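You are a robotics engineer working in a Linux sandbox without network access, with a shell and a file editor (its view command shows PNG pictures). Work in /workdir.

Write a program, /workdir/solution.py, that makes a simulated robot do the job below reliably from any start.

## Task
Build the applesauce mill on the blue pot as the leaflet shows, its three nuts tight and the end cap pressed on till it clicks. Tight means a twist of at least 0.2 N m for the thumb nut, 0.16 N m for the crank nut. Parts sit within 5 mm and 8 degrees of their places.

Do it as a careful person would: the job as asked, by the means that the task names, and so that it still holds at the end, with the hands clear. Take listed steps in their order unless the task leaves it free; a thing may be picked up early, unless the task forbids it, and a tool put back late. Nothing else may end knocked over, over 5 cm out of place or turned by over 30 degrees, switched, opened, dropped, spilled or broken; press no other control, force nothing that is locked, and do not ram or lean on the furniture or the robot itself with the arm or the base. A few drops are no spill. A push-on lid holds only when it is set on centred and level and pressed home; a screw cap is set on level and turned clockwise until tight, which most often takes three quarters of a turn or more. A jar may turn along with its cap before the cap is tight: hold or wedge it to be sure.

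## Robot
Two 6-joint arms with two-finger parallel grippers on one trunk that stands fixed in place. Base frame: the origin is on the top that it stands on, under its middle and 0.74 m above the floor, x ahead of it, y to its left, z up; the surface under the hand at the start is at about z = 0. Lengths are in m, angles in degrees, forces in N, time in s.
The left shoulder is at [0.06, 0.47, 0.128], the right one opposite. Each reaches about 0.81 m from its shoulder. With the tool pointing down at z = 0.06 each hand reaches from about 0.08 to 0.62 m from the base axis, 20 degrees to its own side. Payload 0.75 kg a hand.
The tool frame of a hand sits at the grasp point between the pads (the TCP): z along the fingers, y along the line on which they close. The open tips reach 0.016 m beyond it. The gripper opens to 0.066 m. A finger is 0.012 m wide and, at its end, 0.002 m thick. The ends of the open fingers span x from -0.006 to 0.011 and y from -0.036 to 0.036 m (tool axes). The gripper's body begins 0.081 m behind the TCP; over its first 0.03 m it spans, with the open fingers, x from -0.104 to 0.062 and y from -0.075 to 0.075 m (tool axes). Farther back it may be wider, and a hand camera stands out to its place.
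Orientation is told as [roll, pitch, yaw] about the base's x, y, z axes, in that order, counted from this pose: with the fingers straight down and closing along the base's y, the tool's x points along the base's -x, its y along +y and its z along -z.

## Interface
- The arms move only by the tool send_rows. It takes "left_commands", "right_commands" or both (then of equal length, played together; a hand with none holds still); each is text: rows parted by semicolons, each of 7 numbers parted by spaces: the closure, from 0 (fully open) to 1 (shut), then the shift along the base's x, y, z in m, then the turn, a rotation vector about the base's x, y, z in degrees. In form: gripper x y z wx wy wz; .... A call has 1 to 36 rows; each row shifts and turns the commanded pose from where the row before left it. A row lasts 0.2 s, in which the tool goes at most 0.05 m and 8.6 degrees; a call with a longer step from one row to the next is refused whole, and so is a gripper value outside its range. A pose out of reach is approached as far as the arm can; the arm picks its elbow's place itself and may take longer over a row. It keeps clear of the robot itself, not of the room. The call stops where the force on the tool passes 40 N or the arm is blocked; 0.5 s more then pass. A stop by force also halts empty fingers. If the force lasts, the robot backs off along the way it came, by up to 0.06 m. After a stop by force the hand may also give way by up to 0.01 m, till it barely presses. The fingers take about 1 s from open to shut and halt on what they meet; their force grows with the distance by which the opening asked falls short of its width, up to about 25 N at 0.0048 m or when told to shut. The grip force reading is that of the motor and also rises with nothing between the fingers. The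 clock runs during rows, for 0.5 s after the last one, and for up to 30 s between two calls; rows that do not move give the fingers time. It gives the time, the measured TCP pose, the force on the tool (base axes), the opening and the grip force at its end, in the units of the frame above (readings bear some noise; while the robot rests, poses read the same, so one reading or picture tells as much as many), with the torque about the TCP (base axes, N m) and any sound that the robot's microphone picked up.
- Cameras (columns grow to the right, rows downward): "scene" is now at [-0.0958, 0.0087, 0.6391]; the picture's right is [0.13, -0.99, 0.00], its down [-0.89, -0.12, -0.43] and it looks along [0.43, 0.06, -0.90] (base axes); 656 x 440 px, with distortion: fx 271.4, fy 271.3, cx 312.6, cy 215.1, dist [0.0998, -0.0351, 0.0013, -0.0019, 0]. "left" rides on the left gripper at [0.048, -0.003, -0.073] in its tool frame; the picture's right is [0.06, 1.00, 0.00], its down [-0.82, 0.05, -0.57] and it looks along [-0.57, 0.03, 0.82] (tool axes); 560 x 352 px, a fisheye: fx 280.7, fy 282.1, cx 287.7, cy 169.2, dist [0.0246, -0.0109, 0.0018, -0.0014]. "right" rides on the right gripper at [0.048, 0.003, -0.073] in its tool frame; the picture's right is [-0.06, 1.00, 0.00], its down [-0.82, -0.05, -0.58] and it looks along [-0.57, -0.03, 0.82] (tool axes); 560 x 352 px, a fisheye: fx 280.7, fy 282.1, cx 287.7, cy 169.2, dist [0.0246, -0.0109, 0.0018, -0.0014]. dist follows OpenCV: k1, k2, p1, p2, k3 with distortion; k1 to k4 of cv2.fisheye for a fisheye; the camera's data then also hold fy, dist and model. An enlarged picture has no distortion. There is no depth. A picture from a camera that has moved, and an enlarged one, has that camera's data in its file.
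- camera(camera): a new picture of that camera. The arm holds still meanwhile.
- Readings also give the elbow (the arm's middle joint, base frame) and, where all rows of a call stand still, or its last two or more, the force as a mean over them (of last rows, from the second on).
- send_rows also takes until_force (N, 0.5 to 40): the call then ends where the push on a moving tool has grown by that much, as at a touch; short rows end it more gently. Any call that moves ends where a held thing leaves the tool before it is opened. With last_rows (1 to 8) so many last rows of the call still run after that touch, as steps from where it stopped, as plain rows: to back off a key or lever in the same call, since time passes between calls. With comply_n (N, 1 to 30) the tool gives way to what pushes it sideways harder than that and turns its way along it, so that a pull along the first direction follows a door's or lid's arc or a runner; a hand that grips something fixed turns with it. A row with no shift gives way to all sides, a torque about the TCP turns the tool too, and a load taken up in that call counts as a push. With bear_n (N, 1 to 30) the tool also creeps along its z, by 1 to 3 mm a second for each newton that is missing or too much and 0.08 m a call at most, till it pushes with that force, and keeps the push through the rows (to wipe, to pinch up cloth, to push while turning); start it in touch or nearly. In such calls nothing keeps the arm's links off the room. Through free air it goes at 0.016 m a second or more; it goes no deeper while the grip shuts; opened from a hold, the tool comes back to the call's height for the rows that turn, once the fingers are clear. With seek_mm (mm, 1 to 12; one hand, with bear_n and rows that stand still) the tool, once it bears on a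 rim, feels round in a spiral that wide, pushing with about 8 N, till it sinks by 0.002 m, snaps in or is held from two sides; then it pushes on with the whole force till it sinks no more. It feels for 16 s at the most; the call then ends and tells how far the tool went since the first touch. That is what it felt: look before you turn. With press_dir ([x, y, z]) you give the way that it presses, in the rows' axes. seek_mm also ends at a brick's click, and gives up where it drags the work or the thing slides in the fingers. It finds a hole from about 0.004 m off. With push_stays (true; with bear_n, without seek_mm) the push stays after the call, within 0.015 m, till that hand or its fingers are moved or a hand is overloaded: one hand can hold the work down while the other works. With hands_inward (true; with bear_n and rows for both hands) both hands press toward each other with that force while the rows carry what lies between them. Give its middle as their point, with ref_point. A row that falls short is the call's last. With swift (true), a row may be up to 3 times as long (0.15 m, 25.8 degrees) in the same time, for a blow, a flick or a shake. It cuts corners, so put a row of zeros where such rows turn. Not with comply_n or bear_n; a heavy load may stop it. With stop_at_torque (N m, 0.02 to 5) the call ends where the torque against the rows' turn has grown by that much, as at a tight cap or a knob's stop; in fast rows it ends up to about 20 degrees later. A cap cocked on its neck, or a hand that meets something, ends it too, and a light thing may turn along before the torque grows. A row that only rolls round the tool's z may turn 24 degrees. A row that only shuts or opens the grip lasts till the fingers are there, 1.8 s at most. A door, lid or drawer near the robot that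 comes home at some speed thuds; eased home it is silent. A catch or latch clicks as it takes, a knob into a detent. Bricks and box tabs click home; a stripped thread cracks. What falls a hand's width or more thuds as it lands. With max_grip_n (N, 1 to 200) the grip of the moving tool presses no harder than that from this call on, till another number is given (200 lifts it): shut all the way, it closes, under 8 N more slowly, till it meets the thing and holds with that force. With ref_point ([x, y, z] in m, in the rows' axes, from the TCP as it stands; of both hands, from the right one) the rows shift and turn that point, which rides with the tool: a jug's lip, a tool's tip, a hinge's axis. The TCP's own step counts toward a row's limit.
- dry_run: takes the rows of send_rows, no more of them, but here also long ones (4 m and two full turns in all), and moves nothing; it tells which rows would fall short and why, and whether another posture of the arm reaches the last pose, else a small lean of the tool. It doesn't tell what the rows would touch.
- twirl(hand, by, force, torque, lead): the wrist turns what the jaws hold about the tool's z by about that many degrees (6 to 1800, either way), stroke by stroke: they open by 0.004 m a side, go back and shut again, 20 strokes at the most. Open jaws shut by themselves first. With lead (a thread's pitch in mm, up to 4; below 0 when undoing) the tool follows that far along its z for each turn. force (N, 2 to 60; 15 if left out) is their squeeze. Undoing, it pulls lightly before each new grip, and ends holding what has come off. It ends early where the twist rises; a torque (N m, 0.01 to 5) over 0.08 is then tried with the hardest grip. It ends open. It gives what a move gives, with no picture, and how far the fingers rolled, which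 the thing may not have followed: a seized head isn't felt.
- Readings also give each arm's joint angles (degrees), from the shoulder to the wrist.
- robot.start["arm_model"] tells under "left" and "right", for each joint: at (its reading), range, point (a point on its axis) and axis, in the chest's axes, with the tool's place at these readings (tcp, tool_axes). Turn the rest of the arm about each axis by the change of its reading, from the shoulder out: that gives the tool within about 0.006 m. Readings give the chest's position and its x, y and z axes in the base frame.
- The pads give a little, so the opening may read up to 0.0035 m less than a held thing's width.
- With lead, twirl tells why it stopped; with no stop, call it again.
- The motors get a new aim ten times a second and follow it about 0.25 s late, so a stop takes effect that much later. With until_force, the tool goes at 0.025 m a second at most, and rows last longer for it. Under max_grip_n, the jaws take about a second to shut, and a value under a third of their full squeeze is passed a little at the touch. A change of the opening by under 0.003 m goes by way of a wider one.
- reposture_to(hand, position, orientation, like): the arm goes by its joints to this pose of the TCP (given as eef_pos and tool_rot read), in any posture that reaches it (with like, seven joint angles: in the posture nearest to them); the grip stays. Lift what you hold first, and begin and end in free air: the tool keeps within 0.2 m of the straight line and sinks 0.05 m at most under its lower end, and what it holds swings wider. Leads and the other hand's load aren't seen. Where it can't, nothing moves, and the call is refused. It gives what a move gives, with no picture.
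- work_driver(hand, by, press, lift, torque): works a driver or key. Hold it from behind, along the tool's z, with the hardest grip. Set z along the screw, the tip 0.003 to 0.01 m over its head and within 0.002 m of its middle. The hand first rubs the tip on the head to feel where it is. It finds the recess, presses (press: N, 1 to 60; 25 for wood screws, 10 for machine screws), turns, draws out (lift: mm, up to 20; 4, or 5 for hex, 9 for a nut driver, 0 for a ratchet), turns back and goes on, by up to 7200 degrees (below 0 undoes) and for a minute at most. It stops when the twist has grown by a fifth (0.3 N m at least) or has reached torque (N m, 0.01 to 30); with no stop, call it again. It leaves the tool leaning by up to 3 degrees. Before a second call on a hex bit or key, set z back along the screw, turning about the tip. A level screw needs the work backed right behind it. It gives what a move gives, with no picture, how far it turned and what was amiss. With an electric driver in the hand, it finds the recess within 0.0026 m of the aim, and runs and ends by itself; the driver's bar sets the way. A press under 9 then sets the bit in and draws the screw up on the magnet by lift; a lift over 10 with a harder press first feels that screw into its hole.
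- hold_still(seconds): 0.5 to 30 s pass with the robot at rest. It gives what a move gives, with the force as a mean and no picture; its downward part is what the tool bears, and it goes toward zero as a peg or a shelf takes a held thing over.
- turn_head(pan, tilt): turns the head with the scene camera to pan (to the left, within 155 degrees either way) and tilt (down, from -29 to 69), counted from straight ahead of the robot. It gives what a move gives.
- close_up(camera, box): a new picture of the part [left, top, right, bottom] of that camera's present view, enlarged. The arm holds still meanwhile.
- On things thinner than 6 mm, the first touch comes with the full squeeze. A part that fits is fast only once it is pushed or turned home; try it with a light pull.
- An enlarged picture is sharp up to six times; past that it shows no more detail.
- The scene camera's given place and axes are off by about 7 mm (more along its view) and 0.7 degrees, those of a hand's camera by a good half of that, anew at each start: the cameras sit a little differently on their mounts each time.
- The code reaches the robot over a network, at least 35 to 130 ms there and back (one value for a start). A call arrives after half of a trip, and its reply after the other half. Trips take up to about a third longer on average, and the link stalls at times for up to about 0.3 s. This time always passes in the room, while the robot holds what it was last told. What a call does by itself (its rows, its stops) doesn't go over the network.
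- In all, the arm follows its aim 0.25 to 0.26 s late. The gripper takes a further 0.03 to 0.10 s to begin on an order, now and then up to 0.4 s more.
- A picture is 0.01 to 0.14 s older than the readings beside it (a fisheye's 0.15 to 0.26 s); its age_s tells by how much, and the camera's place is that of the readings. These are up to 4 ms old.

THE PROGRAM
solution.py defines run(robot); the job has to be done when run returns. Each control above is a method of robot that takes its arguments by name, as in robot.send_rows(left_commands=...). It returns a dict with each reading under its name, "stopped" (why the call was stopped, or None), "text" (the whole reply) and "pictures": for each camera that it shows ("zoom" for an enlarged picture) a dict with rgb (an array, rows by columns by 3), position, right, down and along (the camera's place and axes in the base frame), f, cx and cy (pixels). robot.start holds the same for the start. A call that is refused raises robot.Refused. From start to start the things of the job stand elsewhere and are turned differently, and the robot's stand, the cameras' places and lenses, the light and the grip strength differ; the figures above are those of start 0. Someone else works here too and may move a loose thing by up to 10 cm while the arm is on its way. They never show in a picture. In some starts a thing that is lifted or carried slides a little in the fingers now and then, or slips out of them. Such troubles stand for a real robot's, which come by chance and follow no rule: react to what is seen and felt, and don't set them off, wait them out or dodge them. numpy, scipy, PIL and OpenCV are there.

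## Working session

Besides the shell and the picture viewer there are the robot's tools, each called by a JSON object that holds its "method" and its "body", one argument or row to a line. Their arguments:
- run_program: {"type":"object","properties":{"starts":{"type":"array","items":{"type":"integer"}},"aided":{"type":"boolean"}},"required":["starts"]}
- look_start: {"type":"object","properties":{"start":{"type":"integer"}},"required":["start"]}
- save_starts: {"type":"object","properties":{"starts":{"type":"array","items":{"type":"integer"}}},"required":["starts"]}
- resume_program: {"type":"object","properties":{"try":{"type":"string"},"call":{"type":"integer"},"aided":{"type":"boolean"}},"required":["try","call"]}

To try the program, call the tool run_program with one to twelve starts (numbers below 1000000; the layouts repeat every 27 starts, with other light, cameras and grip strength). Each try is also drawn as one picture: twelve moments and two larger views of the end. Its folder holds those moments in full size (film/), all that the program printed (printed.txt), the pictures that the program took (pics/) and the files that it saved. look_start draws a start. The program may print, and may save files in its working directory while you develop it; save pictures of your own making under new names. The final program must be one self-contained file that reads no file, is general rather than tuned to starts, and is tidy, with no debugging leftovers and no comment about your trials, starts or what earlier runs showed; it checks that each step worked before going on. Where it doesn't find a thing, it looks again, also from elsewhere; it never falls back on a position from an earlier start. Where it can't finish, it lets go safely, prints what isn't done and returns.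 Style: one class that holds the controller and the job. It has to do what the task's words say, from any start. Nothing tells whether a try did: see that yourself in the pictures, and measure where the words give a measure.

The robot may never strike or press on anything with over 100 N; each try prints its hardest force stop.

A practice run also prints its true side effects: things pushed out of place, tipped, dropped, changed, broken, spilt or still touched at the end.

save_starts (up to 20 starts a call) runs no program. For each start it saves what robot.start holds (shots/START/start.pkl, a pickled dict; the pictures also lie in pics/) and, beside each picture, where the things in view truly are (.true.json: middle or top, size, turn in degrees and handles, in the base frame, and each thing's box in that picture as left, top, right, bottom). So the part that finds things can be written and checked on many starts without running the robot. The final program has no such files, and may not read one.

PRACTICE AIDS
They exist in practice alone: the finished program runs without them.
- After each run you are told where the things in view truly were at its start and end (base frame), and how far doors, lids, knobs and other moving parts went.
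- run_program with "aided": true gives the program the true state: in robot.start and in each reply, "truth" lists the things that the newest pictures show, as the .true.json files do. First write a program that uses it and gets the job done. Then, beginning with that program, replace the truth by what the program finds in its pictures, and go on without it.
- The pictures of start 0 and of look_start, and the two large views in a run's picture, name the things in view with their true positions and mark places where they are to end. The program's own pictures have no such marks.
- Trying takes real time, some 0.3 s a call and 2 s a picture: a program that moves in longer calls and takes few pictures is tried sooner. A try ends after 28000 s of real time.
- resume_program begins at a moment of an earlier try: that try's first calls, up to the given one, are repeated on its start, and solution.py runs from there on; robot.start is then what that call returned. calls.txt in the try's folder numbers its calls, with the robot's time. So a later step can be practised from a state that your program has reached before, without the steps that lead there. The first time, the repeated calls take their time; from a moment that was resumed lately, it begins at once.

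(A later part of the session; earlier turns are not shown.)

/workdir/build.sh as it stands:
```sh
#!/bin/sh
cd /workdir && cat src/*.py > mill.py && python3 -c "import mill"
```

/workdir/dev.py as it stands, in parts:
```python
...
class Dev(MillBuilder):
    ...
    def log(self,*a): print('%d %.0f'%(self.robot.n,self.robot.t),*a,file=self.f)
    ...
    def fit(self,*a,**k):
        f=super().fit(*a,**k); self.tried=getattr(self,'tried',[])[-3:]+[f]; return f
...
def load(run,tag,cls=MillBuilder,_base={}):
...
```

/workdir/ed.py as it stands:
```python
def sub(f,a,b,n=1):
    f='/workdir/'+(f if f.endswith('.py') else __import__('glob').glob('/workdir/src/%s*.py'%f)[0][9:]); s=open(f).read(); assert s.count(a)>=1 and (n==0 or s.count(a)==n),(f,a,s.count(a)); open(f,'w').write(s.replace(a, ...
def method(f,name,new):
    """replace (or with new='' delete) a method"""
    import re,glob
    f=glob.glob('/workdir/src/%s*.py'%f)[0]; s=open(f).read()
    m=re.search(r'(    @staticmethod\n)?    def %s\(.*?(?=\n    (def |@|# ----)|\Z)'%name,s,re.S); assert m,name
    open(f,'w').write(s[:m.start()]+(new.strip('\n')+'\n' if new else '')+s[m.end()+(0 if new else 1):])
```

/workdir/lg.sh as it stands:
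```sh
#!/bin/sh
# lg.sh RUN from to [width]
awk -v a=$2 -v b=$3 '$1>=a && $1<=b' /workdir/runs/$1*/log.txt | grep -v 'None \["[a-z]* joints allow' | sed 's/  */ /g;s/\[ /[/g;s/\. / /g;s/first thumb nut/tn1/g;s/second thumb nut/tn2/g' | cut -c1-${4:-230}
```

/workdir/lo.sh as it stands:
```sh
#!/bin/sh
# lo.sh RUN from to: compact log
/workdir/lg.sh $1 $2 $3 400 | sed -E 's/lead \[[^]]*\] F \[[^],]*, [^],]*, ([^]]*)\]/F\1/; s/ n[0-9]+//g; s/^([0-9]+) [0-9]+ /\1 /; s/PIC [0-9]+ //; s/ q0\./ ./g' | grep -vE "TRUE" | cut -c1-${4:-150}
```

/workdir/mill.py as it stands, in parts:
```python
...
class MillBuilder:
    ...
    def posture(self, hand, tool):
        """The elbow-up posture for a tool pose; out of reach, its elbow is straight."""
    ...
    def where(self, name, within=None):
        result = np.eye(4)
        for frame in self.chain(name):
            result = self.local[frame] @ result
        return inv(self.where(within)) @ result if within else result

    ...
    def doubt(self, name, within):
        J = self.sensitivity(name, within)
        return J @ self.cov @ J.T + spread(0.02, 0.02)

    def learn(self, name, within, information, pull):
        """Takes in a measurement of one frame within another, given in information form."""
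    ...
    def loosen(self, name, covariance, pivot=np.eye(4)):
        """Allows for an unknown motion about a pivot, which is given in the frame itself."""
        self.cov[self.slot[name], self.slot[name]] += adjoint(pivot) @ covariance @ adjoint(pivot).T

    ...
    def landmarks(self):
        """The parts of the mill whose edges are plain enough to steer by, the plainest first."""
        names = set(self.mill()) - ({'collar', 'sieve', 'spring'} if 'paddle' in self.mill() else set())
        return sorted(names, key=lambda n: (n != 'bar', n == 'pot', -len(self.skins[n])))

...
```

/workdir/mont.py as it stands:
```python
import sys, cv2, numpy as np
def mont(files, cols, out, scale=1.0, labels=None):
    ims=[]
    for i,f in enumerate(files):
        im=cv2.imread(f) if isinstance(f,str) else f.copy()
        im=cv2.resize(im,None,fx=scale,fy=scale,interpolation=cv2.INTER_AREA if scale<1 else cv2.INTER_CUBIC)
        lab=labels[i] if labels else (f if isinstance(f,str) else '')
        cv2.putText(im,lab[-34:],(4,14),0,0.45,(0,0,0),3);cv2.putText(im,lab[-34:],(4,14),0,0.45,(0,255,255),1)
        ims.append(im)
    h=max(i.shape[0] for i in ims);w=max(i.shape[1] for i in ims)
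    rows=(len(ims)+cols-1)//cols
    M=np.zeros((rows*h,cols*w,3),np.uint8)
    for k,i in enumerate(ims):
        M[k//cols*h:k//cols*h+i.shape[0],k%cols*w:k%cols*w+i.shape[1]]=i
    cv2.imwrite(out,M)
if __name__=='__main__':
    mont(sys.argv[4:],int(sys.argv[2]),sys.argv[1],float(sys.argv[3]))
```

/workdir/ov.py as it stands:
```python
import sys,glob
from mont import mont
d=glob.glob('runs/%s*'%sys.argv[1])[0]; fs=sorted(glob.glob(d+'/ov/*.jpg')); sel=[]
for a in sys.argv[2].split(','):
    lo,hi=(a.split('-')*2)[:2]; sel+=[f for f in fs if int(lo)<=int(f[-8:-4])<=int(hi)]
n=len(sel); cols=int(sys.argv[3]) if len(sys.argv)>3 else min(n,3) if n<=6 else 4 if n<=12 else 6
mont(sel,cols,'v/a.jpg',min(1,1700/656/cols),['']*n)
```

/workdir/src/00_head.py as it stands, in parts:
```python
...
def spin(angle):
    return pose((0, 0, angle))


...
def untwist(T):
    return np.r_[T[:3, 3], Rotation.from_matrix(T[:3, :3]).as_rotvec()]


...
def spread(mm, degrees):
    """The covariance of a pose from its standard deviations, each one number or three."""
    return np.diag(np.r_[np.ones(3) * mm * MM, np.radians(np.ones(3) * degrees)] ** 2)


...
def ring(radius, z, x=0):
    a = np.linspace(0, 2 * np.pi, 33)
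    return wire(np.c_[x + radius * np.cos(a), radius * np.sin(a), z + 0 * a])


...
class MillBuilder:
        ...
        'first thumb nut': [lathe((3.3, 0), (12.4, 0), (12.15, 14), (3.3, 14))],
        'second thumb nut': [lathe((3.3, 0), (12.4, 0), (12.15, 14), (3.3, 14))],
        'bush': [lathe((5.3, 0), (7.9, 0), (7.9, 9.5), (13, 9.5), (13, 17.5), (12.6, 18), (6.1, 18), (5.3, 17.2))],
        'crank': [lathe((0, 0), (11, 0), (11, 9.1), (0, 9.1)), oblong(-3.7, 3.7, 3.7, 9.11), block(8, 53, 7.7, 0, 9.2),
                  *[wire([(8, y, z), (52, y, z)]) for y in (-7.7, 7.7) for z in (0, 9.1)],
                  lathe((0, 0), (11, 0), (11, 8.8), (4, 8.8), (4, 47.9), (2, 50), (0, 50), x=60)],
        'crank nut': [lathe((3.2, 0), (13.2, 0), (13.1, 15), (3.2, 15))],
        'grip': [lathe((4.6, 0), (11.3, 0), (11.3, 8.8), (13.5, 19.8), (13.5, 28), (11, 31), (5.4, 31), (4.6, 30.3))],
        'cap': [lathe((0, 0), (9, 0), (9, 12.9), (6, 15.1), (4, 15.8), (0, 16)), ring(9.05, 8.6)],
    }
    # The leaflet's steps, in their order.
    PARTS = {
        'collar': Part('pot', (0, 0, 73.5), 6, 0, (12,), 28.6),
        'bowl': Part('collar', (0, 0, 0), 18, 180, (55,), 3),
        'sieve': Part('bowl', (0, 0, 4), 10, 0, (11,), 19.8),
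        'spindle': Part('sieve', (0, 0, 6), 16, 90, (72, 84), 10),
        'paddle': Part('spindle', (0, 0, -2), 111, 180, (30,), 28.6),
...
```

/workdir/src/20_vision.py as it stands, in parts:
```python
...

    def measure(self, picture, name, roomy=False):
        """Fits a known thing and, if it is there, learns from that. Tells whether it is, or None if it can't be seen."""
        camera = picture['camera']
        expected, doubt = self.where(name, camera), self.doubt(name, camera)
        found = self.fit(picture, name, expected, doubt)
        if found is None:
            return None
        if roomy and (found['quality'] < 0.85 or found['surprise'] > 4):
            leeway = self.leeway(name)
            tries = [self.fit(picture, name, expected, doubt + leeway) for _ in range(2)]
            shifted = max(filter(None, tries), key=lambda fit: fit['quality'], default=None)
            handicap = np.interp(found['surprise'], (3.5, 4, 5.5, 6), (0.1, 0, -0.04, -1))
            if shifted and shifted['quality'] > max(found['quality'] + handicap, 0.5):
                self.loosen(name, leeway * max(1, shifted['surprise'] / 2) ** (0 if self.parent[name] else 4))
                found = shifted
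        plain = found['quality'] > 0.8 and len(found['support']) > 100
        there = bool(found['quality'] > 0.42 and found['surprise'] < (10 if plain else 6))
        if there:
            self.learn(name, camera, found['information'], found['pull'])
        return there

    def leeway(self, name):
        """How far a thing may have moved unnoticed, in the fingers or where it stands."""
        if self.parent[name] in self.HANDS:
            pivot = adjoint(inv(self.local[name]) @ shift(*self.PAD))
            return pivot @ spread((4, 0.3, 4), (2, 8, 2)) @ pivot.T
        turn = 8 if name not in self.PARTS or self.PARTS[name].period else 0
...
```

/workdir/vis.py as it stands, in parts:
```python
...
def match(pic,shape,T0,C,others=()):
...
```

```bash
cd /workdir && cat ex.py; cat > t_cap.py <<'E'
from dev import *
import glob,re
tiles=[]
for r in ['034_start193','034_start209','034_start210','034_start212','034_start224','034_start233']:
    L=[l for l in open('runs/%s/log.txt'%r)]
    i=max(k for k,l in enumerate(L) if 'PICK cap left' in l)
    pics=[int(l.split()[3]) for l in L[i:] if ' PIC ' in l][1:7]
    row=[]
    for p in pics:
        m=load(r,p); cam=m.pic['camera']
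        f=m.fit(m.pic,'cap',m.where('cap',cam),m.doubt('cap',cam))
        if not f: row.append(np.zeros((280,280,3),np.uint8)); continue
        c=f['pixels'].mean(0); s=np.ptp(f['pixels'],axis=0).max()*.85; k=140/s
        M=np.array([[k,0,140-k*c[0]],[0,k,140-k*c[1]]])
        im=cv2.warpAffine(cv2.cvtColor((255*(m.pic['rgb']/255)**.7).astype(np.uint8),cv2.COLOR_RGB2BGR),M,(280,280),flags=cv2.INTER_CUBIC)
        for q,sp in zip(f['pixels']*k+M[:,2],f['support']): cv2.circle(im,(int(q[0]),int(q[1])),1,(0,255,0) if sp>.4 else (255,0,255),-1)
        cv2.putText(im,'%s %d q%.2f'%(r[-3:],p,f['quality']),(3,14),0,.45,(255,255,255),1); row.append(im)
    tiles.append(np.hstack(row))
cv2.imwrite('v/a.jpg',np.vstack(tiles))
E
OMP_NUM_THREADS=1 python3 t_cap.py
```

```text
"""ex.py RUN n,n,.. : overlay of the expected (unfitted) outlines"""
from dev import *
ims=[]
for n in map(int,sys.argv[2].split(',')):
    m=load(sys.argv[1],n); fs=[]
    for name in m.things():
        T=m.where(name,m.pic['camera']); p=m.visible_outline(m.pic,name,T)[0] if name not in('mast',) else []
        if len(p): fs.append((name,dict(pixels=m.project(m.pic,moved(T,p)),support=np.ones(len(p)),quality=0,surprise=0)))
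    im=overlay(m,m.pic,fs,str(n)); ims.append(cv2.copyMakeBorder(im,0,560-im.shape[0],0,0,0))
cv2.imwrite('v/a.jpg',np.hstack(ims))
```

View /workdir/v/a.jpg

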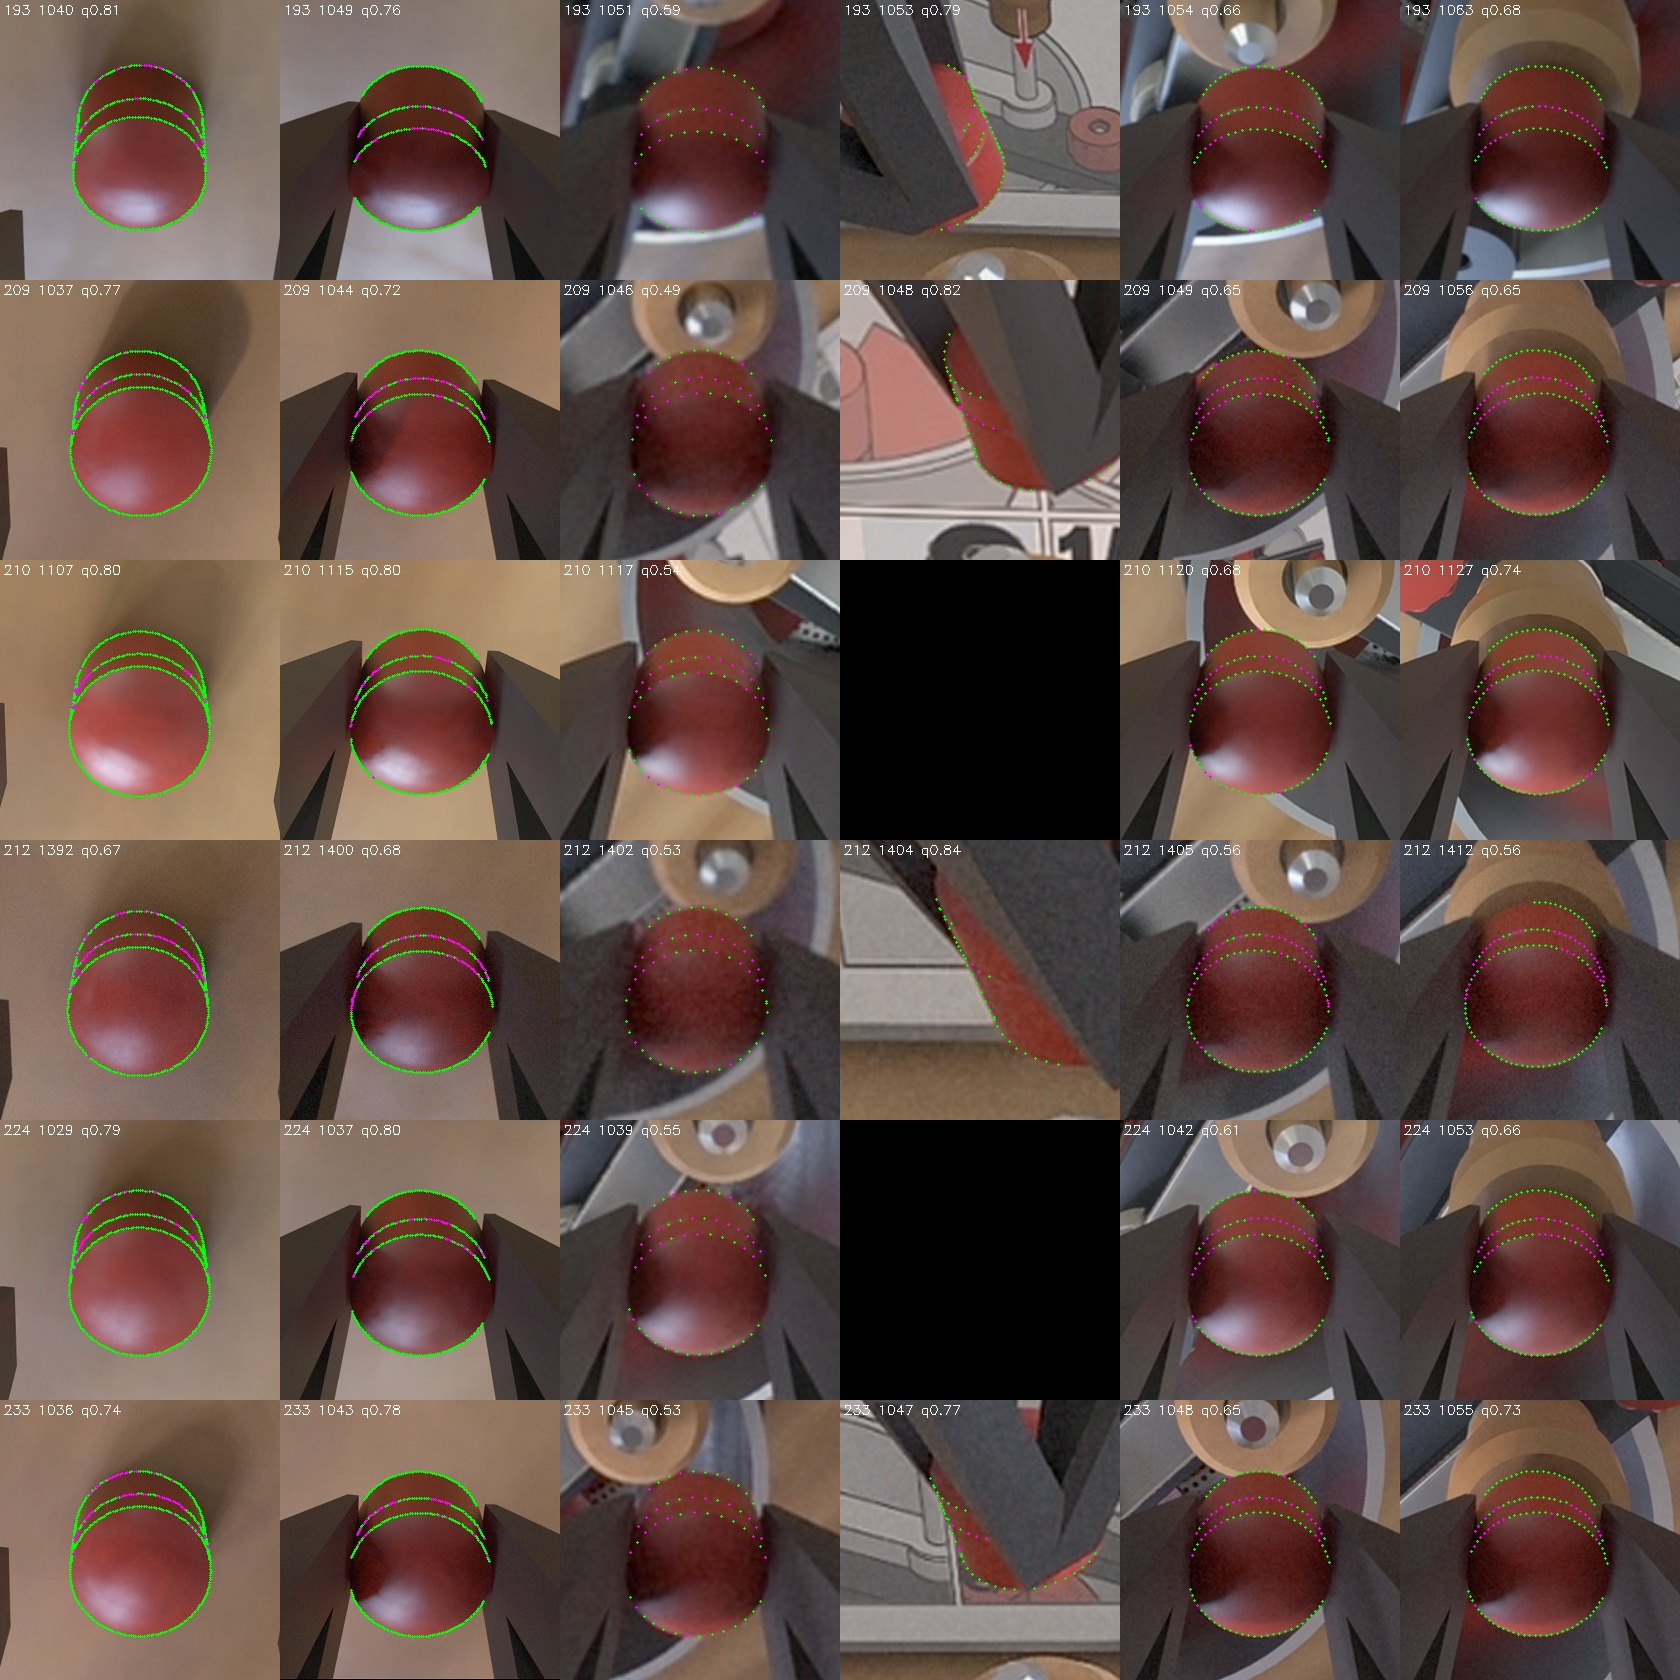

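```bash
cd /workdir && cat > e.py <<'E'
from ed import *
sub('00',", ring(9.05, 8.6)],","],")
method('20','measure','''
    def measure(self, picture, name, roomy=False):
        """Fits a known thing and, if it is there, learns from that. Tells whether it is, or None if it can't be seen."""
        def merit(fit):
            share = fit['support'].sum() / max(len(fit['support']), len(found['support']))
            return share - 0.02 * max(0, fit['surprise'] ** 2 - 4) * bool(self.parent[name])

        camera = picture['camera']
        expected, doubt = self.where(name, camera), self.doubt(name, camera)
        found = self.fit(picture, name, expected, doubt)
        if found is None:
            return None
        if roomy and (found['quality'] < 0.85 or found['surprise'] > 4):
            leeway = self.leeway(name)
            tries = [self.fit(picture, name, expected, doubt + leeway) for _ in range(2)]
            shifted = max(filter(None, tries), key=merit, default=None)
            handicap = np.interp(found['surprise'], (3.5, 4, 5.5, 6), (0.1, 0, -0.04, -1))
            if shifted and shifted['quality'] > 0.5 and merit(shifted) > found['quality'] + handicap:
                self.loosen(name, leeway * max(1, shifted['surprise'] / 2) ** (0 if self.parent[name] else 4))
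                found = shifted
        plain = found['quality'] > 0.8 and len(found['support']) > 100
        there = bool(found['quality'] > 0.42 and found['surprise'] < (10 if plain else 6))
        if there:
            self.learn(name, camera, found['information'], found['pull'])
        return there
''')
E
python3 e.py && ./build.sh && sed -i 's/cv2.putText(im,/print(r[-3:],p,"%.2f s%.1f"%(f["quality"],f["surprise"]),end="; "); cv2.putText(im,/' t_cap.py && OMP_NUM_THREADS=1 python3 t_cap.py; echo; OMP_NUM_THREADS=1 python3 t_held.py 034_start197 034_start208 034_start228 | grep cap
```

```text
193 1040 0.81 s1.1; 193 1049 0.86 s0.6; 193 1051 0.70 s2.0; 193 1053 0.81 s1.5; 193 1054 0.74 s0.6; 193 1063 0.79 s0.6; 209 1037 0.84 s0.6; 209 1044 0.85 s0.8; 209 1046 0.61 s0.6; 209 1048 0.93 s0.6; 209 1049 0.77 s0.6; 209 1056 0.77 s0.2; 210 1107 0.84 s0.4; 210 1115 0.89 s1.1; 210 1117 0.68 s1.0; 210 1120 0.77 s0.4; 210 1127 0.86 s0.5; 212 1392 0.77 s1.0; 212 1400 0.82 s1.2; 212 1402 0.63 s1.1; 212 1404 0.92 s1.3; 212 1405 0.66 s0.6; 212 1412 0.67 s0.5; 224 1029 0.83 s0.3; 224 1037 0.89 s0.8; 224 1039 0.68 s0.6; 224 1042 0.74 s0.4; 224 1053 0.78 s0.2; 233 1036 0.81 s0.7; 233 1043 0.90 s1.9; 233 1045 0.66 s1.0; 233 1047 0.84 s1.2; 233 1048 0.79 s0.5; 233 1055 0.81 s0.2; 
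4197 1006 l cap q0.64 s0.9 n31 -> q0.65 s2.1 n29 m0.60 x-1.0 z1.8 a15  
4197 1008 s cap q0.29 s5.1 n49 -> q0.48 s2.2 n42 m0.39 x-2.5 z-8.5 a-3  
4197 1009 l cap q0.69 s1.3 n105 -> q0.70 s3.1 n63 m0.31 x8.8 z7.6 a-6  
4197 1019 l cap q0.15 s1.3 n119 -> q0.62 s3.7 n86 m0.25 x-13.8 z-2.6 a4 OLD 
4208 1113 l cap q0.75 s1.3 n37 -> q0.76 s0.5 n37 m0.76 x-0.1 z0.5 a0  
4208 1115 s cap q0.32 s3.0 n56 -> q0.38 s0.9 n52 m0.35 x2.7 z-2.0 a-2  
4208 1141 l cap q0.50 s2.9 n114 -> q0.66 s1.9 n127 m0.66 x5.3 z-5.4 a1 OLD NEW
4208 1144 l cap q0.42 s1.9 n48 -> q0.51 s1.3 n26 m0.28 x-0.8 z5.0 a3 OLD 
4208 1146 s cap q0.46 s2.5 n32 -> q0.83 s1.5 n44 m0.83 x2.1 z-2.2 a9 OLD NEW
4228 1173 l cap q0.73 s1.6 n38 -> q0.76 s0.3 n39 m0.76 x0.3 z-0.0 a-0  
4228 1176 l cap q0.66 s1.1 n116 -> q0.78 s3.4 n68 m0.31 x9.6 z6.1 a-6 OLD 
4228 1184 l cap q0.10 s1.5 n127 -> q0.68 s3.9 n93 m0.27 x-14.8 z-0.3 a1 OLD NEW
4228 1196 l cap q0.13 s3.6 n69 -> q0.29 s1.1 n63 m0.27 x2.0 z2.1 a-6  
4228 1197 l cap q0.12 s0.6 n121 -> q0.20 s1.1 n109 m0.18 x1.6 z2.0 a-6  
4228 1198 l cap q0.19 s2.6 n89 -> q0.27 s1.2 n81 m0.25 x1.2 z2.3 a-6  
4228 1199 l cap q0.20 s2.6 n121 -> q0.25 s1.7 n105 m0.22 x-0.5 z3.9 a-6  
```

```bash
cd /workdir && cat > t_a.py <<'E'
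from dev import *
import glob
for r in ['034_start214','034_start209']:
  last=None
  for f in sorted(glob.glob('runs/%s/st/p*.pkl'%r)):
    if not f[-8:-4].isdigit(): continue
    st=pickle.load(open(f,'rb')); e=np.degrees(st['errors']['right arm'])
    if last is None or abs(e-last).max()>.5:
        s=st['slot']['right arm']; print(r[-3:],f[-8:-4],st['pic']['camera'][:5],e.round(1),np.degrees(np.sqrt(np.diag(st['cov'])[s])).round(1)); last=e
E
python3 t_a.py; ./lo.sh 034_start214 845 872 200
```

```text
214 0002 left  [0. 0. 0. 0. 0. 0. 0. 0. 0.] [1.5 1.5 1.5 2.5 1.5 2.5 0.5 0.5 0.5]
214 0039 right [-0.7 -0.1 -0.4  2.9 -0.   0.4 -0.  -0.  -0. ] [0.6 0.7 1.  0.3 0.5 2.3 0.5 0.5 0.5]
214 0046 right [-0.8 -0.2 -0.1  3.   0.   0.9 -0.  -0.1 -0. ] [0.6 0.6 0.9 0.3 0.4 2.2 0.5 0.4 0.5]
214 0051 right [-1.1 -0.3 -0.   3.  -0.   0.2 -0.  -0.1 -0. ] [0.4 0.5 0.7 0.2 0.4 1.6 0.3 0.4 0.5]
214 0064 scene [-0.7 -0.5  0.2  2.9 -0.2  5.1  0.1 -0.1 -0. ] [0.3 0.5 0.7 0.2 0.4 0.6 0.3 0.4 0.5]
214 0129 left  [-1.2 -0.6  0.1  2.9 -0.   4.2  0.1  0.  -0. ] [0.2 0.5 0.7 0.2 0.3 0.4 0.3 0.4 0.5]
214 0151 right [-0.9 -0.5  0.3  2.8 -0.2  4.8 -0.1  0.  -0.8] [0.2 0.4 0.6 0.2 0.3 0.4 0.2 0.4 0.5]
214 0165 right [-1.1 -0.3 -0.   2.9 -0.3  4.4 -0.3  0.3 -1.5] [0.2 0.4 0.6 0.2 0.3 0.3 0.2 0.4 0.4]
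214 0186 right [-1.1 -0.1 -0.3  2.7 -0.   4.1 -0.3  0.2 -1. ] [0.1 0.3 0.5 0.2 0.2 0.3 0.2 0.4 0.4]
214 0399 right [-1.4  0.2 -0.5  2.8  0.2  3.6 -0.4  0.2 -0.7] [0.1 0.3 0.4 0.1 0.2 0.2 0.2 0.3 0.4]
209 0002 left  [0. 0. 0. 0. 0. 0. 0. 0. 0.] [1.5 1.5 1.5 2.5 1.5 2.5 0.5 0.5 0.5]
209 0070 right [-0.1  0.2 -0.6  0.1 -0.6  0.6  0.  -0.1 -0. ] [0.3 0.7 1.1 0.4 0.6 1.3 0.5 0.5 0.5]
209 0167 scene [-0.3 -0.2  0.   0.4 -1.1 -0.1  0.2 -0.1 -0. ] [0.1 0.5 0.7 0.3 0.4 0.4 0.3 0.5 0.4]
209 0196 right [-0.2 -0.5  0.4  0.1 -1.1  0.5  0.2 -0.1 -0.2] [0.1 0.3 0.5 0.2 0.2 0.3 0.2 0.5 0.3]
845 mv l 2 err [-0.2 -0.1 0.6] F13.9 op 0.0251 off [-0.2 -0.1 6.2 0.1 0.1 0.2]
846 left bar .87 s2.8; bowl .95 s2.5; paddle .81 s2.0; crank .78 s2.2; bush .83 s1.8; crank nut .78 s0.4
846 off [-0.51 0.8 6.48 -1.01 -1.06 -0.08]
849 mv l 4 err [-0 0.5 0.4] F-8.6 op 0.0399 off [-0.7 1 6.6 -1.1 -1.1 -0.1]
850 left bar .89 s3.0; bowl .96 s2.6; paddle .85 s0.4; crank .76 s1.8; bush .82 s1.6; crank nut .73 s0.9
850 off [-0.25 0.41 6.26 -0.82 -0.6 -0.02]
850 SAVE tighten crank nut wall 1868
850 SAVE revolve crank wall 1868
850 REVOLVE crank 140 305
851 roll 105 to 158 T -0.02 lead [-0.1 0.5 0.3 0.1 -0.4 0.8] 0.0419
852 left bar .93 s3.1; bowl .86 s3.1; paddle .88 s2.2; crank .80 s1.8; bush .90 s2.0; crank nut .55 s2.2
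853 mv l 2 err [-0.2 0.2 2 ] F6.4 op 0.0419
854 mv l 2 err [0.3 -0.5 -3.7] F5.9 op 0.0419
855 mv l 1 err [0.1 0.2 0.9] F-2.1 op 0.0419
856 left bar .90 s2.4; bowl .94 s1.4; paddle .91 s0.5; crank .75 s1.0; bush .92 s2.1; crank nut .62 s1.6
857 mv l 1 err [-0.9 1.5 0.9] F6.4 op 0.0419
858 mv l 1 err [-0.5 -0.4 0.1] F1.7 op 0.0419
860 roll -164 to -6 T -0.03 lead [-0.2 0.2 -0.2 -0.1 0.4 -0.1] 0.0267
863 mv l 4 err [-0.2 0.5 1.7] F-10.4 op 0.0419
864 left bar .95 s1.1; bowl .94 s1.5; paddle .84 s3.1; bush .57 s1.0; crank nut .66 s3.9; tn2 .52 s2.2; crank .76 s2.1
865 mv l 20 err [-0 -0.8 0.3] F3.4 op 0.0419
867 mv r 14 err [-1 0.3 -0.6] F0.4 op 0.0502
868 REFIND bar [-0 0 -54.] 1.0s
868 REFIND crank [0 0 -0.] 1.6s
868 right bar .52 s2.0; bowl! .29 s1.7; crank nut! .19 s2.3; tn1! .18 s1.1; crank! .10 s1.2
869 mv r 11 err [3.8 0.6 -4.7] F-6.0 op 0.0502
870 TEXT send_rows None ['right hand out of reach, approached as far as the arm can: row 1 (row 1: joint 6 at its end (1 is at the shoulder); short by 0.004 m and 1.0 degrees)']
870 mv r 1 err [2.7 -0.6 -2.2] F-3.2 op 0.0502
871 mv r 1 err [2.6 -0.9 -2 ] F-4.9 op 0.0502
872 REFIND bar [0 0 81.] 0.9s
872 REFIND crank [-0 0 0.] 1.6s
872 right bar .92 s2.3; bowl! .13 s0.9; bush .50 s2.4; crank nut! .32 s2.7; tn2! .24 s1.1; crank* .56 s2.3
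```

```bash
cd /workdir && cat > t_a.py <<'E'
from dev import *
import glob
for d in sorted(glob.glob('runs/034_*')):
    r=d[5:]; L=open(d+'/log.txt').read().split('\n')
    i=[k for k,l in enumerate(L) if 'SAVE tighten crank nut' in l]
    if not i: continue
    p=[int(l.split()[3]) for l in L[i[0]:] if ' PIC ' in l and 'right' in l][0]
    m=load(r,p); c='right camera'
    print(r[-3:],p,m.posture('right',m.read['right']).round(),np.round(m.joints['right']),np.degrees(m.errors['right arm'][:6]).round(1),end=' ')
    T0=m.where('right'); best=None
    for a in range(-8,9,2):
        m=load(r,p); m.local['right']=m.local['right']@spin(a); m.loosen('right',spread(2,1.5))
        f=m.fit(m.pic,'bar',m.where('bar',c),m.doubt('bar',c))
        if f and (not best or f['quality']>best[0]): best=f['quality'],m
    m=best[1]; r=[m.measure(m.pic,n) for n in m.landmarks()]
    print('q%.2f'%best[0],(untwist(inv(T0)@m.where('right'))*[1e3,1e3,1e3,57,57,57]).round(1))
E
OMP_NUM_THREADS=1 python3 t_a.py
```

```text
193 845 [  35.   55.   53.   88.   95. -110.] [  35.   43.    0.   65.   88.   95. -111.] [ 0.1 -0.2  0.1  0.2 -0.2  3. ] q0.94 [ 3.8 -2.6 -2.3 -0.1 -2.9  3.3]
197 782 [  37.   50.   62.   84.   93. -114.] [  37.   38.    0.   74.   84.   93. -114.] [-1.1 -0.6  0.5  3.4  1.   1.2] q0.90 [-1.2  0.8  0.1 -0.   0.2  0.1]
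208 854 [  40.   53.   56.   88.   77. -105.] [  40.   42.    0.   67.   88.   77. -105.] [-1.9 -0.5  0.3  4.6  0.4 -2.9] q0.83 [ 0.5 -1.  -3.1 -0.2 -1.8  2.4]
209 820 [  29.   52.   59.   90.   88. -110.] [  29.   41.    0.   69.   90.   88. -110.] [-0.1 -0.2  0.3 -0.  -1.1  0.6] q0.94 [ 0.2 -0.8  0.4 -0.5 -0.1  0.6]
210 815 [  29.   51.   59.   93.   81. -110.] [  29.   40.    0.   69.   94.   81. -110.] [ 1.1  0.6 -0.3 -0.9 -1.6 -0.3] q0.88 [-1.6 -2.2  0.7  1.8  0.  -0.1]
212 1166 [  38.   53.   55.   90.   82. -111.] [  38.   42.    0.   65.   90.   82. -111.] [-0.5 -0.6  0.9  0.9  0.5  2. ] q0.85 [ 0.4  2.3  1.3  1.5 -0.5 -0.1]
213 777 [  45.   50.   68.   92.   99. -119.] [  45.   39.    0.   79.   92.   99. -119.] [ 1.1  0.4 -0.2 -1.5 -0.   0.9] q0.94 [-0.3 -2.1  0.2 -1.   0.1  0.9]
214 868 [  33.   50.   60.   83.   92. -113.] [  33.   38.    0.   72.   84.   92. -113.] [-1.4 -0.1 -0.2  2.8  0.2  3.7] q0.90 [-0.8  1.5 -1.8  2.2 -0.  -4. ]
220 810 [  35.   54.   53.   87.   95. -111.] [  35.   43.    0.   65.   87.   95. -111.] [ 0.  -0.4  0.6  0.3 -0.3  2.3] q0.87 [-0.5  1.3  0.6 -0.1  0.3  0.5]
224 824 [  37.   54.   54.   82.   97. -110.] [  37.   44.    0.   64.   83.   97. -109.] [-1.3 -0.4  0.3  3.5  1.1  1.1] q0.95 [-0.1 -1.  -0.4 -0.9 -0.2  0.5]
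228 906 [  34.   57.   48.   90.  100. -111.] [  34.   45.    0.   60.   90.  100. -111.] [ 1.3  0.5 -0.9 -3.7  0.6  5.1] q0.86 [-1.3  1.  -1.1 -0.5  0.2 -0.2]
233 824 [  31.   51.   58.   90.   93. -109.] [  31.   40.    0.   69.   90.   93. -110.] [ 1.1  0.5 -0.5 -2.8 -0.2  0.6] q0.91 [-0.1 -0.3  1.  -0.1  0.3  0.2]
```

```bash
cd /workdir && cat > t_a.py <<'E'
from dev import *
import glob
for d in sorted(glob.glob('runs/03[34]_*')):
    r=d[5:]; L=open(d+'/log.txt').read().split('\n')
    i=[k for k,l in enumerate(L) if 'SAVE tighten crank nut' in l]
    if not i: continue
    ls=[l for l in L[i[0]:] if ' PIC ' in l and 'right' in l][:2]
    m=load(r,int(ls[0].split()[3])); c='right camera'; T0=m.where('right'); m.loosen('right',spread(2,2.5)); out=[]
    for n in m.landmarks():
        f=m.fit(m.pic,n,m.where(n,c),m.doubt(n,c)); ok=m.measure(m.pic,n,roomy=n=='crank')
        if f and n in('bar','crank'): out.append('%s %.2f %s'%(n,f['quality'],'' if ok else '!'))
    print(r[2:3]+r[-3:],out,(untwist(inv(T0)@m.where('right'))*[1e3,1e3,1e3,57,57,57]).round(1),[l.split('; ')[-1] for l in ls])
E
OMP_NUM_THREADS=1 python3 t_a.py
```

```text
3190 ['bar 0.82 ', 'crank 0.54 '] [-0.6 -2.3  2.1 -0.5 -0.1  0.3] ['crank q0.54 s1.1 n236', 'crank q0.65 s1.1 n109']
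3192 ['bar 0.80 ', 'crank 0.46 '] [-1.1 -1.2  0.8 -1.5 -1.  -1. ] ['crank q0.64 s2.2 n237', 'crank q0.62 s2.7 n110']
3196 ['bar 0.86 ', 'crank 0.64 '] [-1.5 -0.6  1.1  0.2  0.3  0. ] ['crank q0.53 s1.9 n240', 'crank* q0.75 s1.5 n142']
3198 ['bar 0.89 ', 'crank 0.49 '] [-0.7 -1.1 -0.4  0.2  0.3  0. ] ['crank* q0.60 s1.0 n231', 'crank q0.54 s3.6 n109']
3201 ['bar 0.89 ', 'crank 0.41 '] [ 2.2 -0.2 -1.  -0.6 -2.   2. ] ['crank q0.55 s1.6 n235', 'crank q0.57 s2.6 n105']
3202 ['bar 0.85 ', 'crank 0.55 '] [ 0.5 -0.8 -0.2 -0.  -0.1  0.2] ['crank q0.61 s2.7 n235', 'crank q0.53 s1.1 n127']
3204 ['bar 0.87 ', 'crank 0.34 '] [ 4.6 -0.5 -0.3 -0.2 -2.9 -2. ] ['crank q0.56 s1.6 n237', 'crank q0.73 s1.2 n118']
3205 ['bar 0.89 ', 'crank 0.55 '] [ 0.4 -1.4 -1.  -0.3  0.4 -0.2] ['crank q0.64 s3.6 n240', 'crank q0.59 s0.7 n113']
3206 ['bar 0.85 ', 'crank 0.61 '] [-1.2 -1.6  2.6 -0.2 -0.2  0.2] ['crank q0.59 s1.0 n235', 'crank q0.64 s2.5 n120']
3211 ['bar 0.88 ', 'crank 0.60 '] [ 0.6 -2.   2.   0.3  0.4 -0.2] ['crank* q0.65 s1.0 n244', 'crank q0.66 s1.4 n120']
4193 ['bar 0.88 ', 'crank 0.62 '] [-0.7  1.1 -0.3 -0.   0.  -0.4] ['crank q0.68 s1.3 n210', 'crank* q0.76 s0.7 n97']
4197 ['bar 0.89 ', 'crank 0.63 '] [-1.2  0.8  0.1 -0.   0.2  0.1] ['crank q0.61 s3.1 n228', 'crank* q0.68 s0.6 n109']
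4208 ['bar 0.81 ', 'crank 0.38 '] [ 0.6 -0.2 -1.7  0.1 -1.7  2.3] ['crank* q0.58 s1.0 n245', 'crank* q0.65 s0.6 n120']
4209 ['bar 0.90 ', 'crank 0.60 '] [ 0.3 -0.7  0.4 -0.5 -0.1  0.6] ['crank q0.58 s2.4 n238', 'crank q0.65 s1.3 n121']
4210 ['bar 0.88 ', 'crank 0.54 '] [-1.4 -0.9  1.6  3.3 -0.1 -0.2] ['crank q0.55 s1.1 n237', 'crank q0.62 s2.5 n119']
4212 ['bar 0.85 ', 'crank 0.58 '] [ 0.4  2.4  1.3  1.5 -0.5 -0.1] ['crank* q0.62 s1.0 n239', 'crank q0.59 s3.1 n113']
4213 ['bar 0.96 ', 'crank 0.26 !'] [-0.1 -3.1  0.1 -1.5 -0.1  1. ] ['crank! q0.19 s1.0 n218', 'crank q0.50 s2.5 n88']
4214 ['bar 0.59 ', 'crank 0.28 '] [-2.2 -4.9 -1.8 -3.1 -5.  -6.7] ['crank! q0.10 s1.2 n195', 'crank* q0.56 s2.3 n255']
4220 ['bar 0.87 ', 'crank 0.55 '] [-0.5  1.3  0.6 -0.1  0.3  0.5] ['crank q0.55 s3.5 n238', 'crank q0.68 s3.1 n222']
4224 ['bar 0.95 ', 'crank 0.57 '] [-0.1 -0.8 -0.3 -0.9 -0.2  0.5] ['crank q0.58 s1.9 n227', 'crank q0.65 s1.9 n104']
4228 ['bar 0.86 ', 'crank 0.51 '] [-1.3  1.  -1.1 -0.5  0.2 -0.1] ['crank q0.51 s2.8 n230', 'crank* q0.66 s1.4 n155']
4233 ['bar 0.87 ', 'crank 0.57 '] [-0.1 -0.2  0.9 -0.1  0.3  0.2] ['crank q0.56 s3.5 n247', 'crank* q0.77 s1.3 n228']
```

```bash
cd /workdir && ./lo.sh 034_start214 34 66 170 | grep -v " mv "; python3 ov.py 034_start214 38,45,50,52,53,58-64 4
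```

```text
34 CLAIM crank [0.48 0.07] True .76 c0.00
34 scene crank .76 s0.3
35 CLAIM spring [0.37 -0.35] True .71 c0.00
35 scene spring .71 s0.3
35 SURVEY [] [array([0.55, 0.09]), array([0.55, -0.61])] wall 82
35 SAVE before collar wall 82
35 PICK collar right tilt 0
37 right collar .81 s1.4
39 right collar .81 s1.5
46 right collar .82 s0.7
46 HELD collar [-0.9 -0.68 -1.97 -0.14 -0.62 -0.02] 0.0271
46 SAVE held collar wall 103
48 right pot .97 s1.1; collar .78 s0.6
48 off [-7.06 -7.43 42.74 0.18 0.4 0.4 ]
50 scene pot .78 s1.1; collar .80 s1.5
50 off [-1.19 0.83 21.19 -0.08 -0.19 -0.34]
51 right collar .79 s0.4
51 off [-0.88 1.11 21.19 -0.13 -0.18 -0.36]
51 LINE collar 6
57 right collar .77 s0.1
57 off [0.26 -0.13 0.6 0.06 0.17 0.15]
61 right pot .57 s3.8; collar .83 s0.3
61 off [-0.34 -0.47 -0.05 -0.07 0.07 0.23]
64 scene pot .75 s1.0; collar .83 s1.1
64 off [-0.55 -0.25 -0.13 0.01 0.01 0.23]
64 PICK crank left tilt 0
66 REFIND crank [0 0 0.] 1.0s
66 left crank .66 s1.2
```

View /workdir/v/a.jpg

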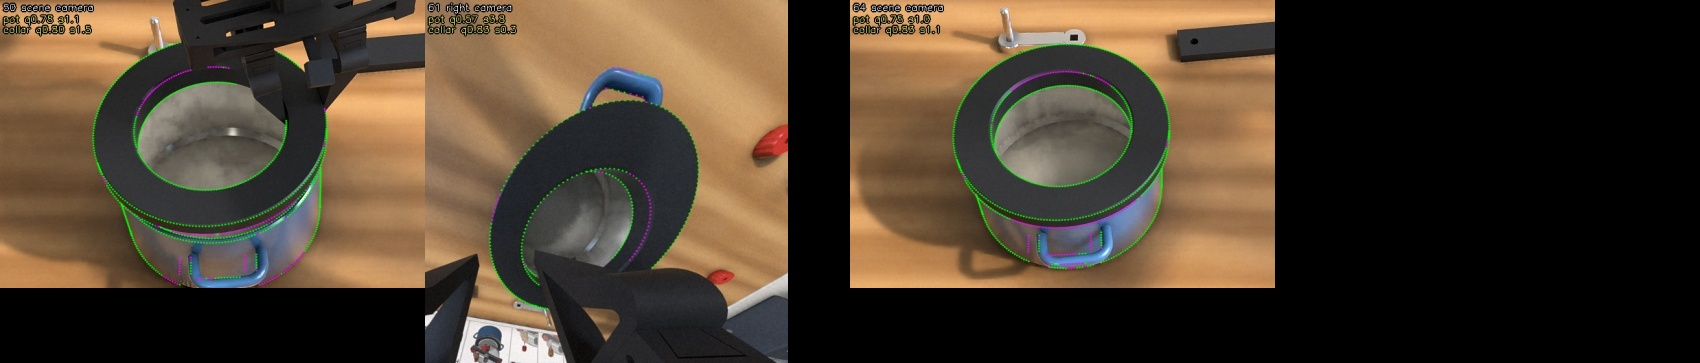

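```bash
cd /workdir && cat > t_a.py <<'E'
import re,glob,collections,numpy as np
S=collections.defaultdict(list)
for f in glob.glob('runs/03[34]_*/log.txt'):
    for l in open(f):
        mm=re.match(r'\d+ \d+ +PIC (\d+) (\w+) +(.*)',l)
        if mm:
            for x in mm[3].split('; ')[:-1]:
                g=re.match(r'([a-z ]+)([*!]*) q(\S+) s(\S+) n(\d+)',x); S[g[1],mm[2]=='scene'].append((float(g[3]),float(g[4]),'!' in g[2]))
for k,v in sorted(S.items()):
    v=np.array(v); ok=v[:,2]==0
    print(k,len(v),'q',np.percentile(v[:,0],[5,50]).round(2),'s',np.percentile(v[:,1],[50,95]).round(1),'rej %.2f'%v[:,2].mean(),'gated %.2f'%(ok&(v[:,1]>np.interp(v[:,0],(.55,.8),(2.5,6)))&(v[:,0]<.8)).mean())
E
python3 t_a.py
```

```text
('bar', False) 1698 q [0.78 0.88] s [1.5 3.7] rej 0.01 gated 0.00
('bar', True) 243 q [0.68 0.89] s [1.3 4.5] rej 0.00 gated 0.00
('bowl', False) 2327 q [0.71 0.87] s [1.7 3.9] rej 0.00 gated 0.00
('bowl', True) 500 q [0.7  0.83] s [1.7 3.5] rej 0.02 gated 0.00
('bush', False) 784 q [0.54 0.83] s [1.7 3.9] rej 0.02 gated 0.02
('bush', True) 136 q [0.66 0.91] s [2.2 5. ] rej 0.01 gated 0.03
('cap', False) 33 q [0.52 0.81] s [1.3 4.1] rej 0.00 gated 0.09
('cap', True) 2 q [0.29 0.54] s [4.5 4.9] rej 0.50 gated 0.00
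('collar', False) 110 q [0.72 0.86] s [1.4 3.3] rej 0.03 gated 0.01
('collar', True) 164 q [0.64 0.89] s [1.4 3.4] rej 0.01 gated 0.01
('crank', False) 694 q [0.55 0.77] s [2.  3.5] rej 0.01 gated 0.02
('crank', True) 111 q [0.68 0.77] s [2.1 3.4] rej 0.01 gated 0.01
('crank nut', False) 291 q [0.45 0.64] s [1.7 3.6] rej 0.04 gated 0.05
('crank nut', True) 81 q [0.53 0.64] s [1.5 3.8] rej 0.04 gated 0.04
('first thumb nut', False) 551 q [0.48 0.66] s [1.4 3.7] rej 0.02 gated 0.04
('first thumb nut', True) 168 q [0.57 0.69] s [1.6 3.9] rej 0.02 gated 0.04
('grip', False) 165 q [0.28 0.74] s [2.7 5. ] rej 0.12 gated 0.10
('grip', True) 40 q [0.72 0.8 ] s [2.2 4.5] rej 0.05 gated 0.03
('holder', False) 45 q [0.46 0.88] s [1.7 4. ] rej 0.04 gated 0.02
('paddle', False) 1816 q [0.63 0.82] s [1.6 3.8] rej 0.01 gated 0.02
('paddle', True) 305 q [0.51 0.74] s [2.1 4.8] rej 0.04 gated 0.07
('pot', False) 590 q [0.61 0.84] s [1.8 4.2] rej 0.01 gated 0.03
('pot', True) 378 q [0.66 0.78] s [1.5 4.4] rej 0.01 gated 0.03
('second thumb nut', False) 436 q [0.56 0.76] s [1.3 3.8] rej 0.02 gated 0.02
('second thumb nut', True) 124 q [0.62 0.72] s [1.3 3.7] rej 0.02 gated 0.02
('sieve', False) 156 q [0.62 0.77] s [2.2 4.1] rej 0.00 gated 0.01
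('sieve', True) 74 q [0.64 0.76] s [2.5 6.6] rej 0.07 gated 0.07
('spindle', False) 748 q [0.44 0.61] s [1.1 2.6] rej 0.04 gated 0.02
('spindle', True) 309 q [0.4  0.66] s [1.7 4. ] rej 0.06 gated 0.06
('spring', False) 5 q [0.73 0.83] s [1.3 2. ] rej 0.00 gated 0.00
('washer', False) 34 q [0.49 0.72] s [1.9 3.9] rej 0.03 gated 0.15
('washer', True) 33 q [0.65 0.82] s [1.9 3.5] rej 0.00 gated 0.03
```

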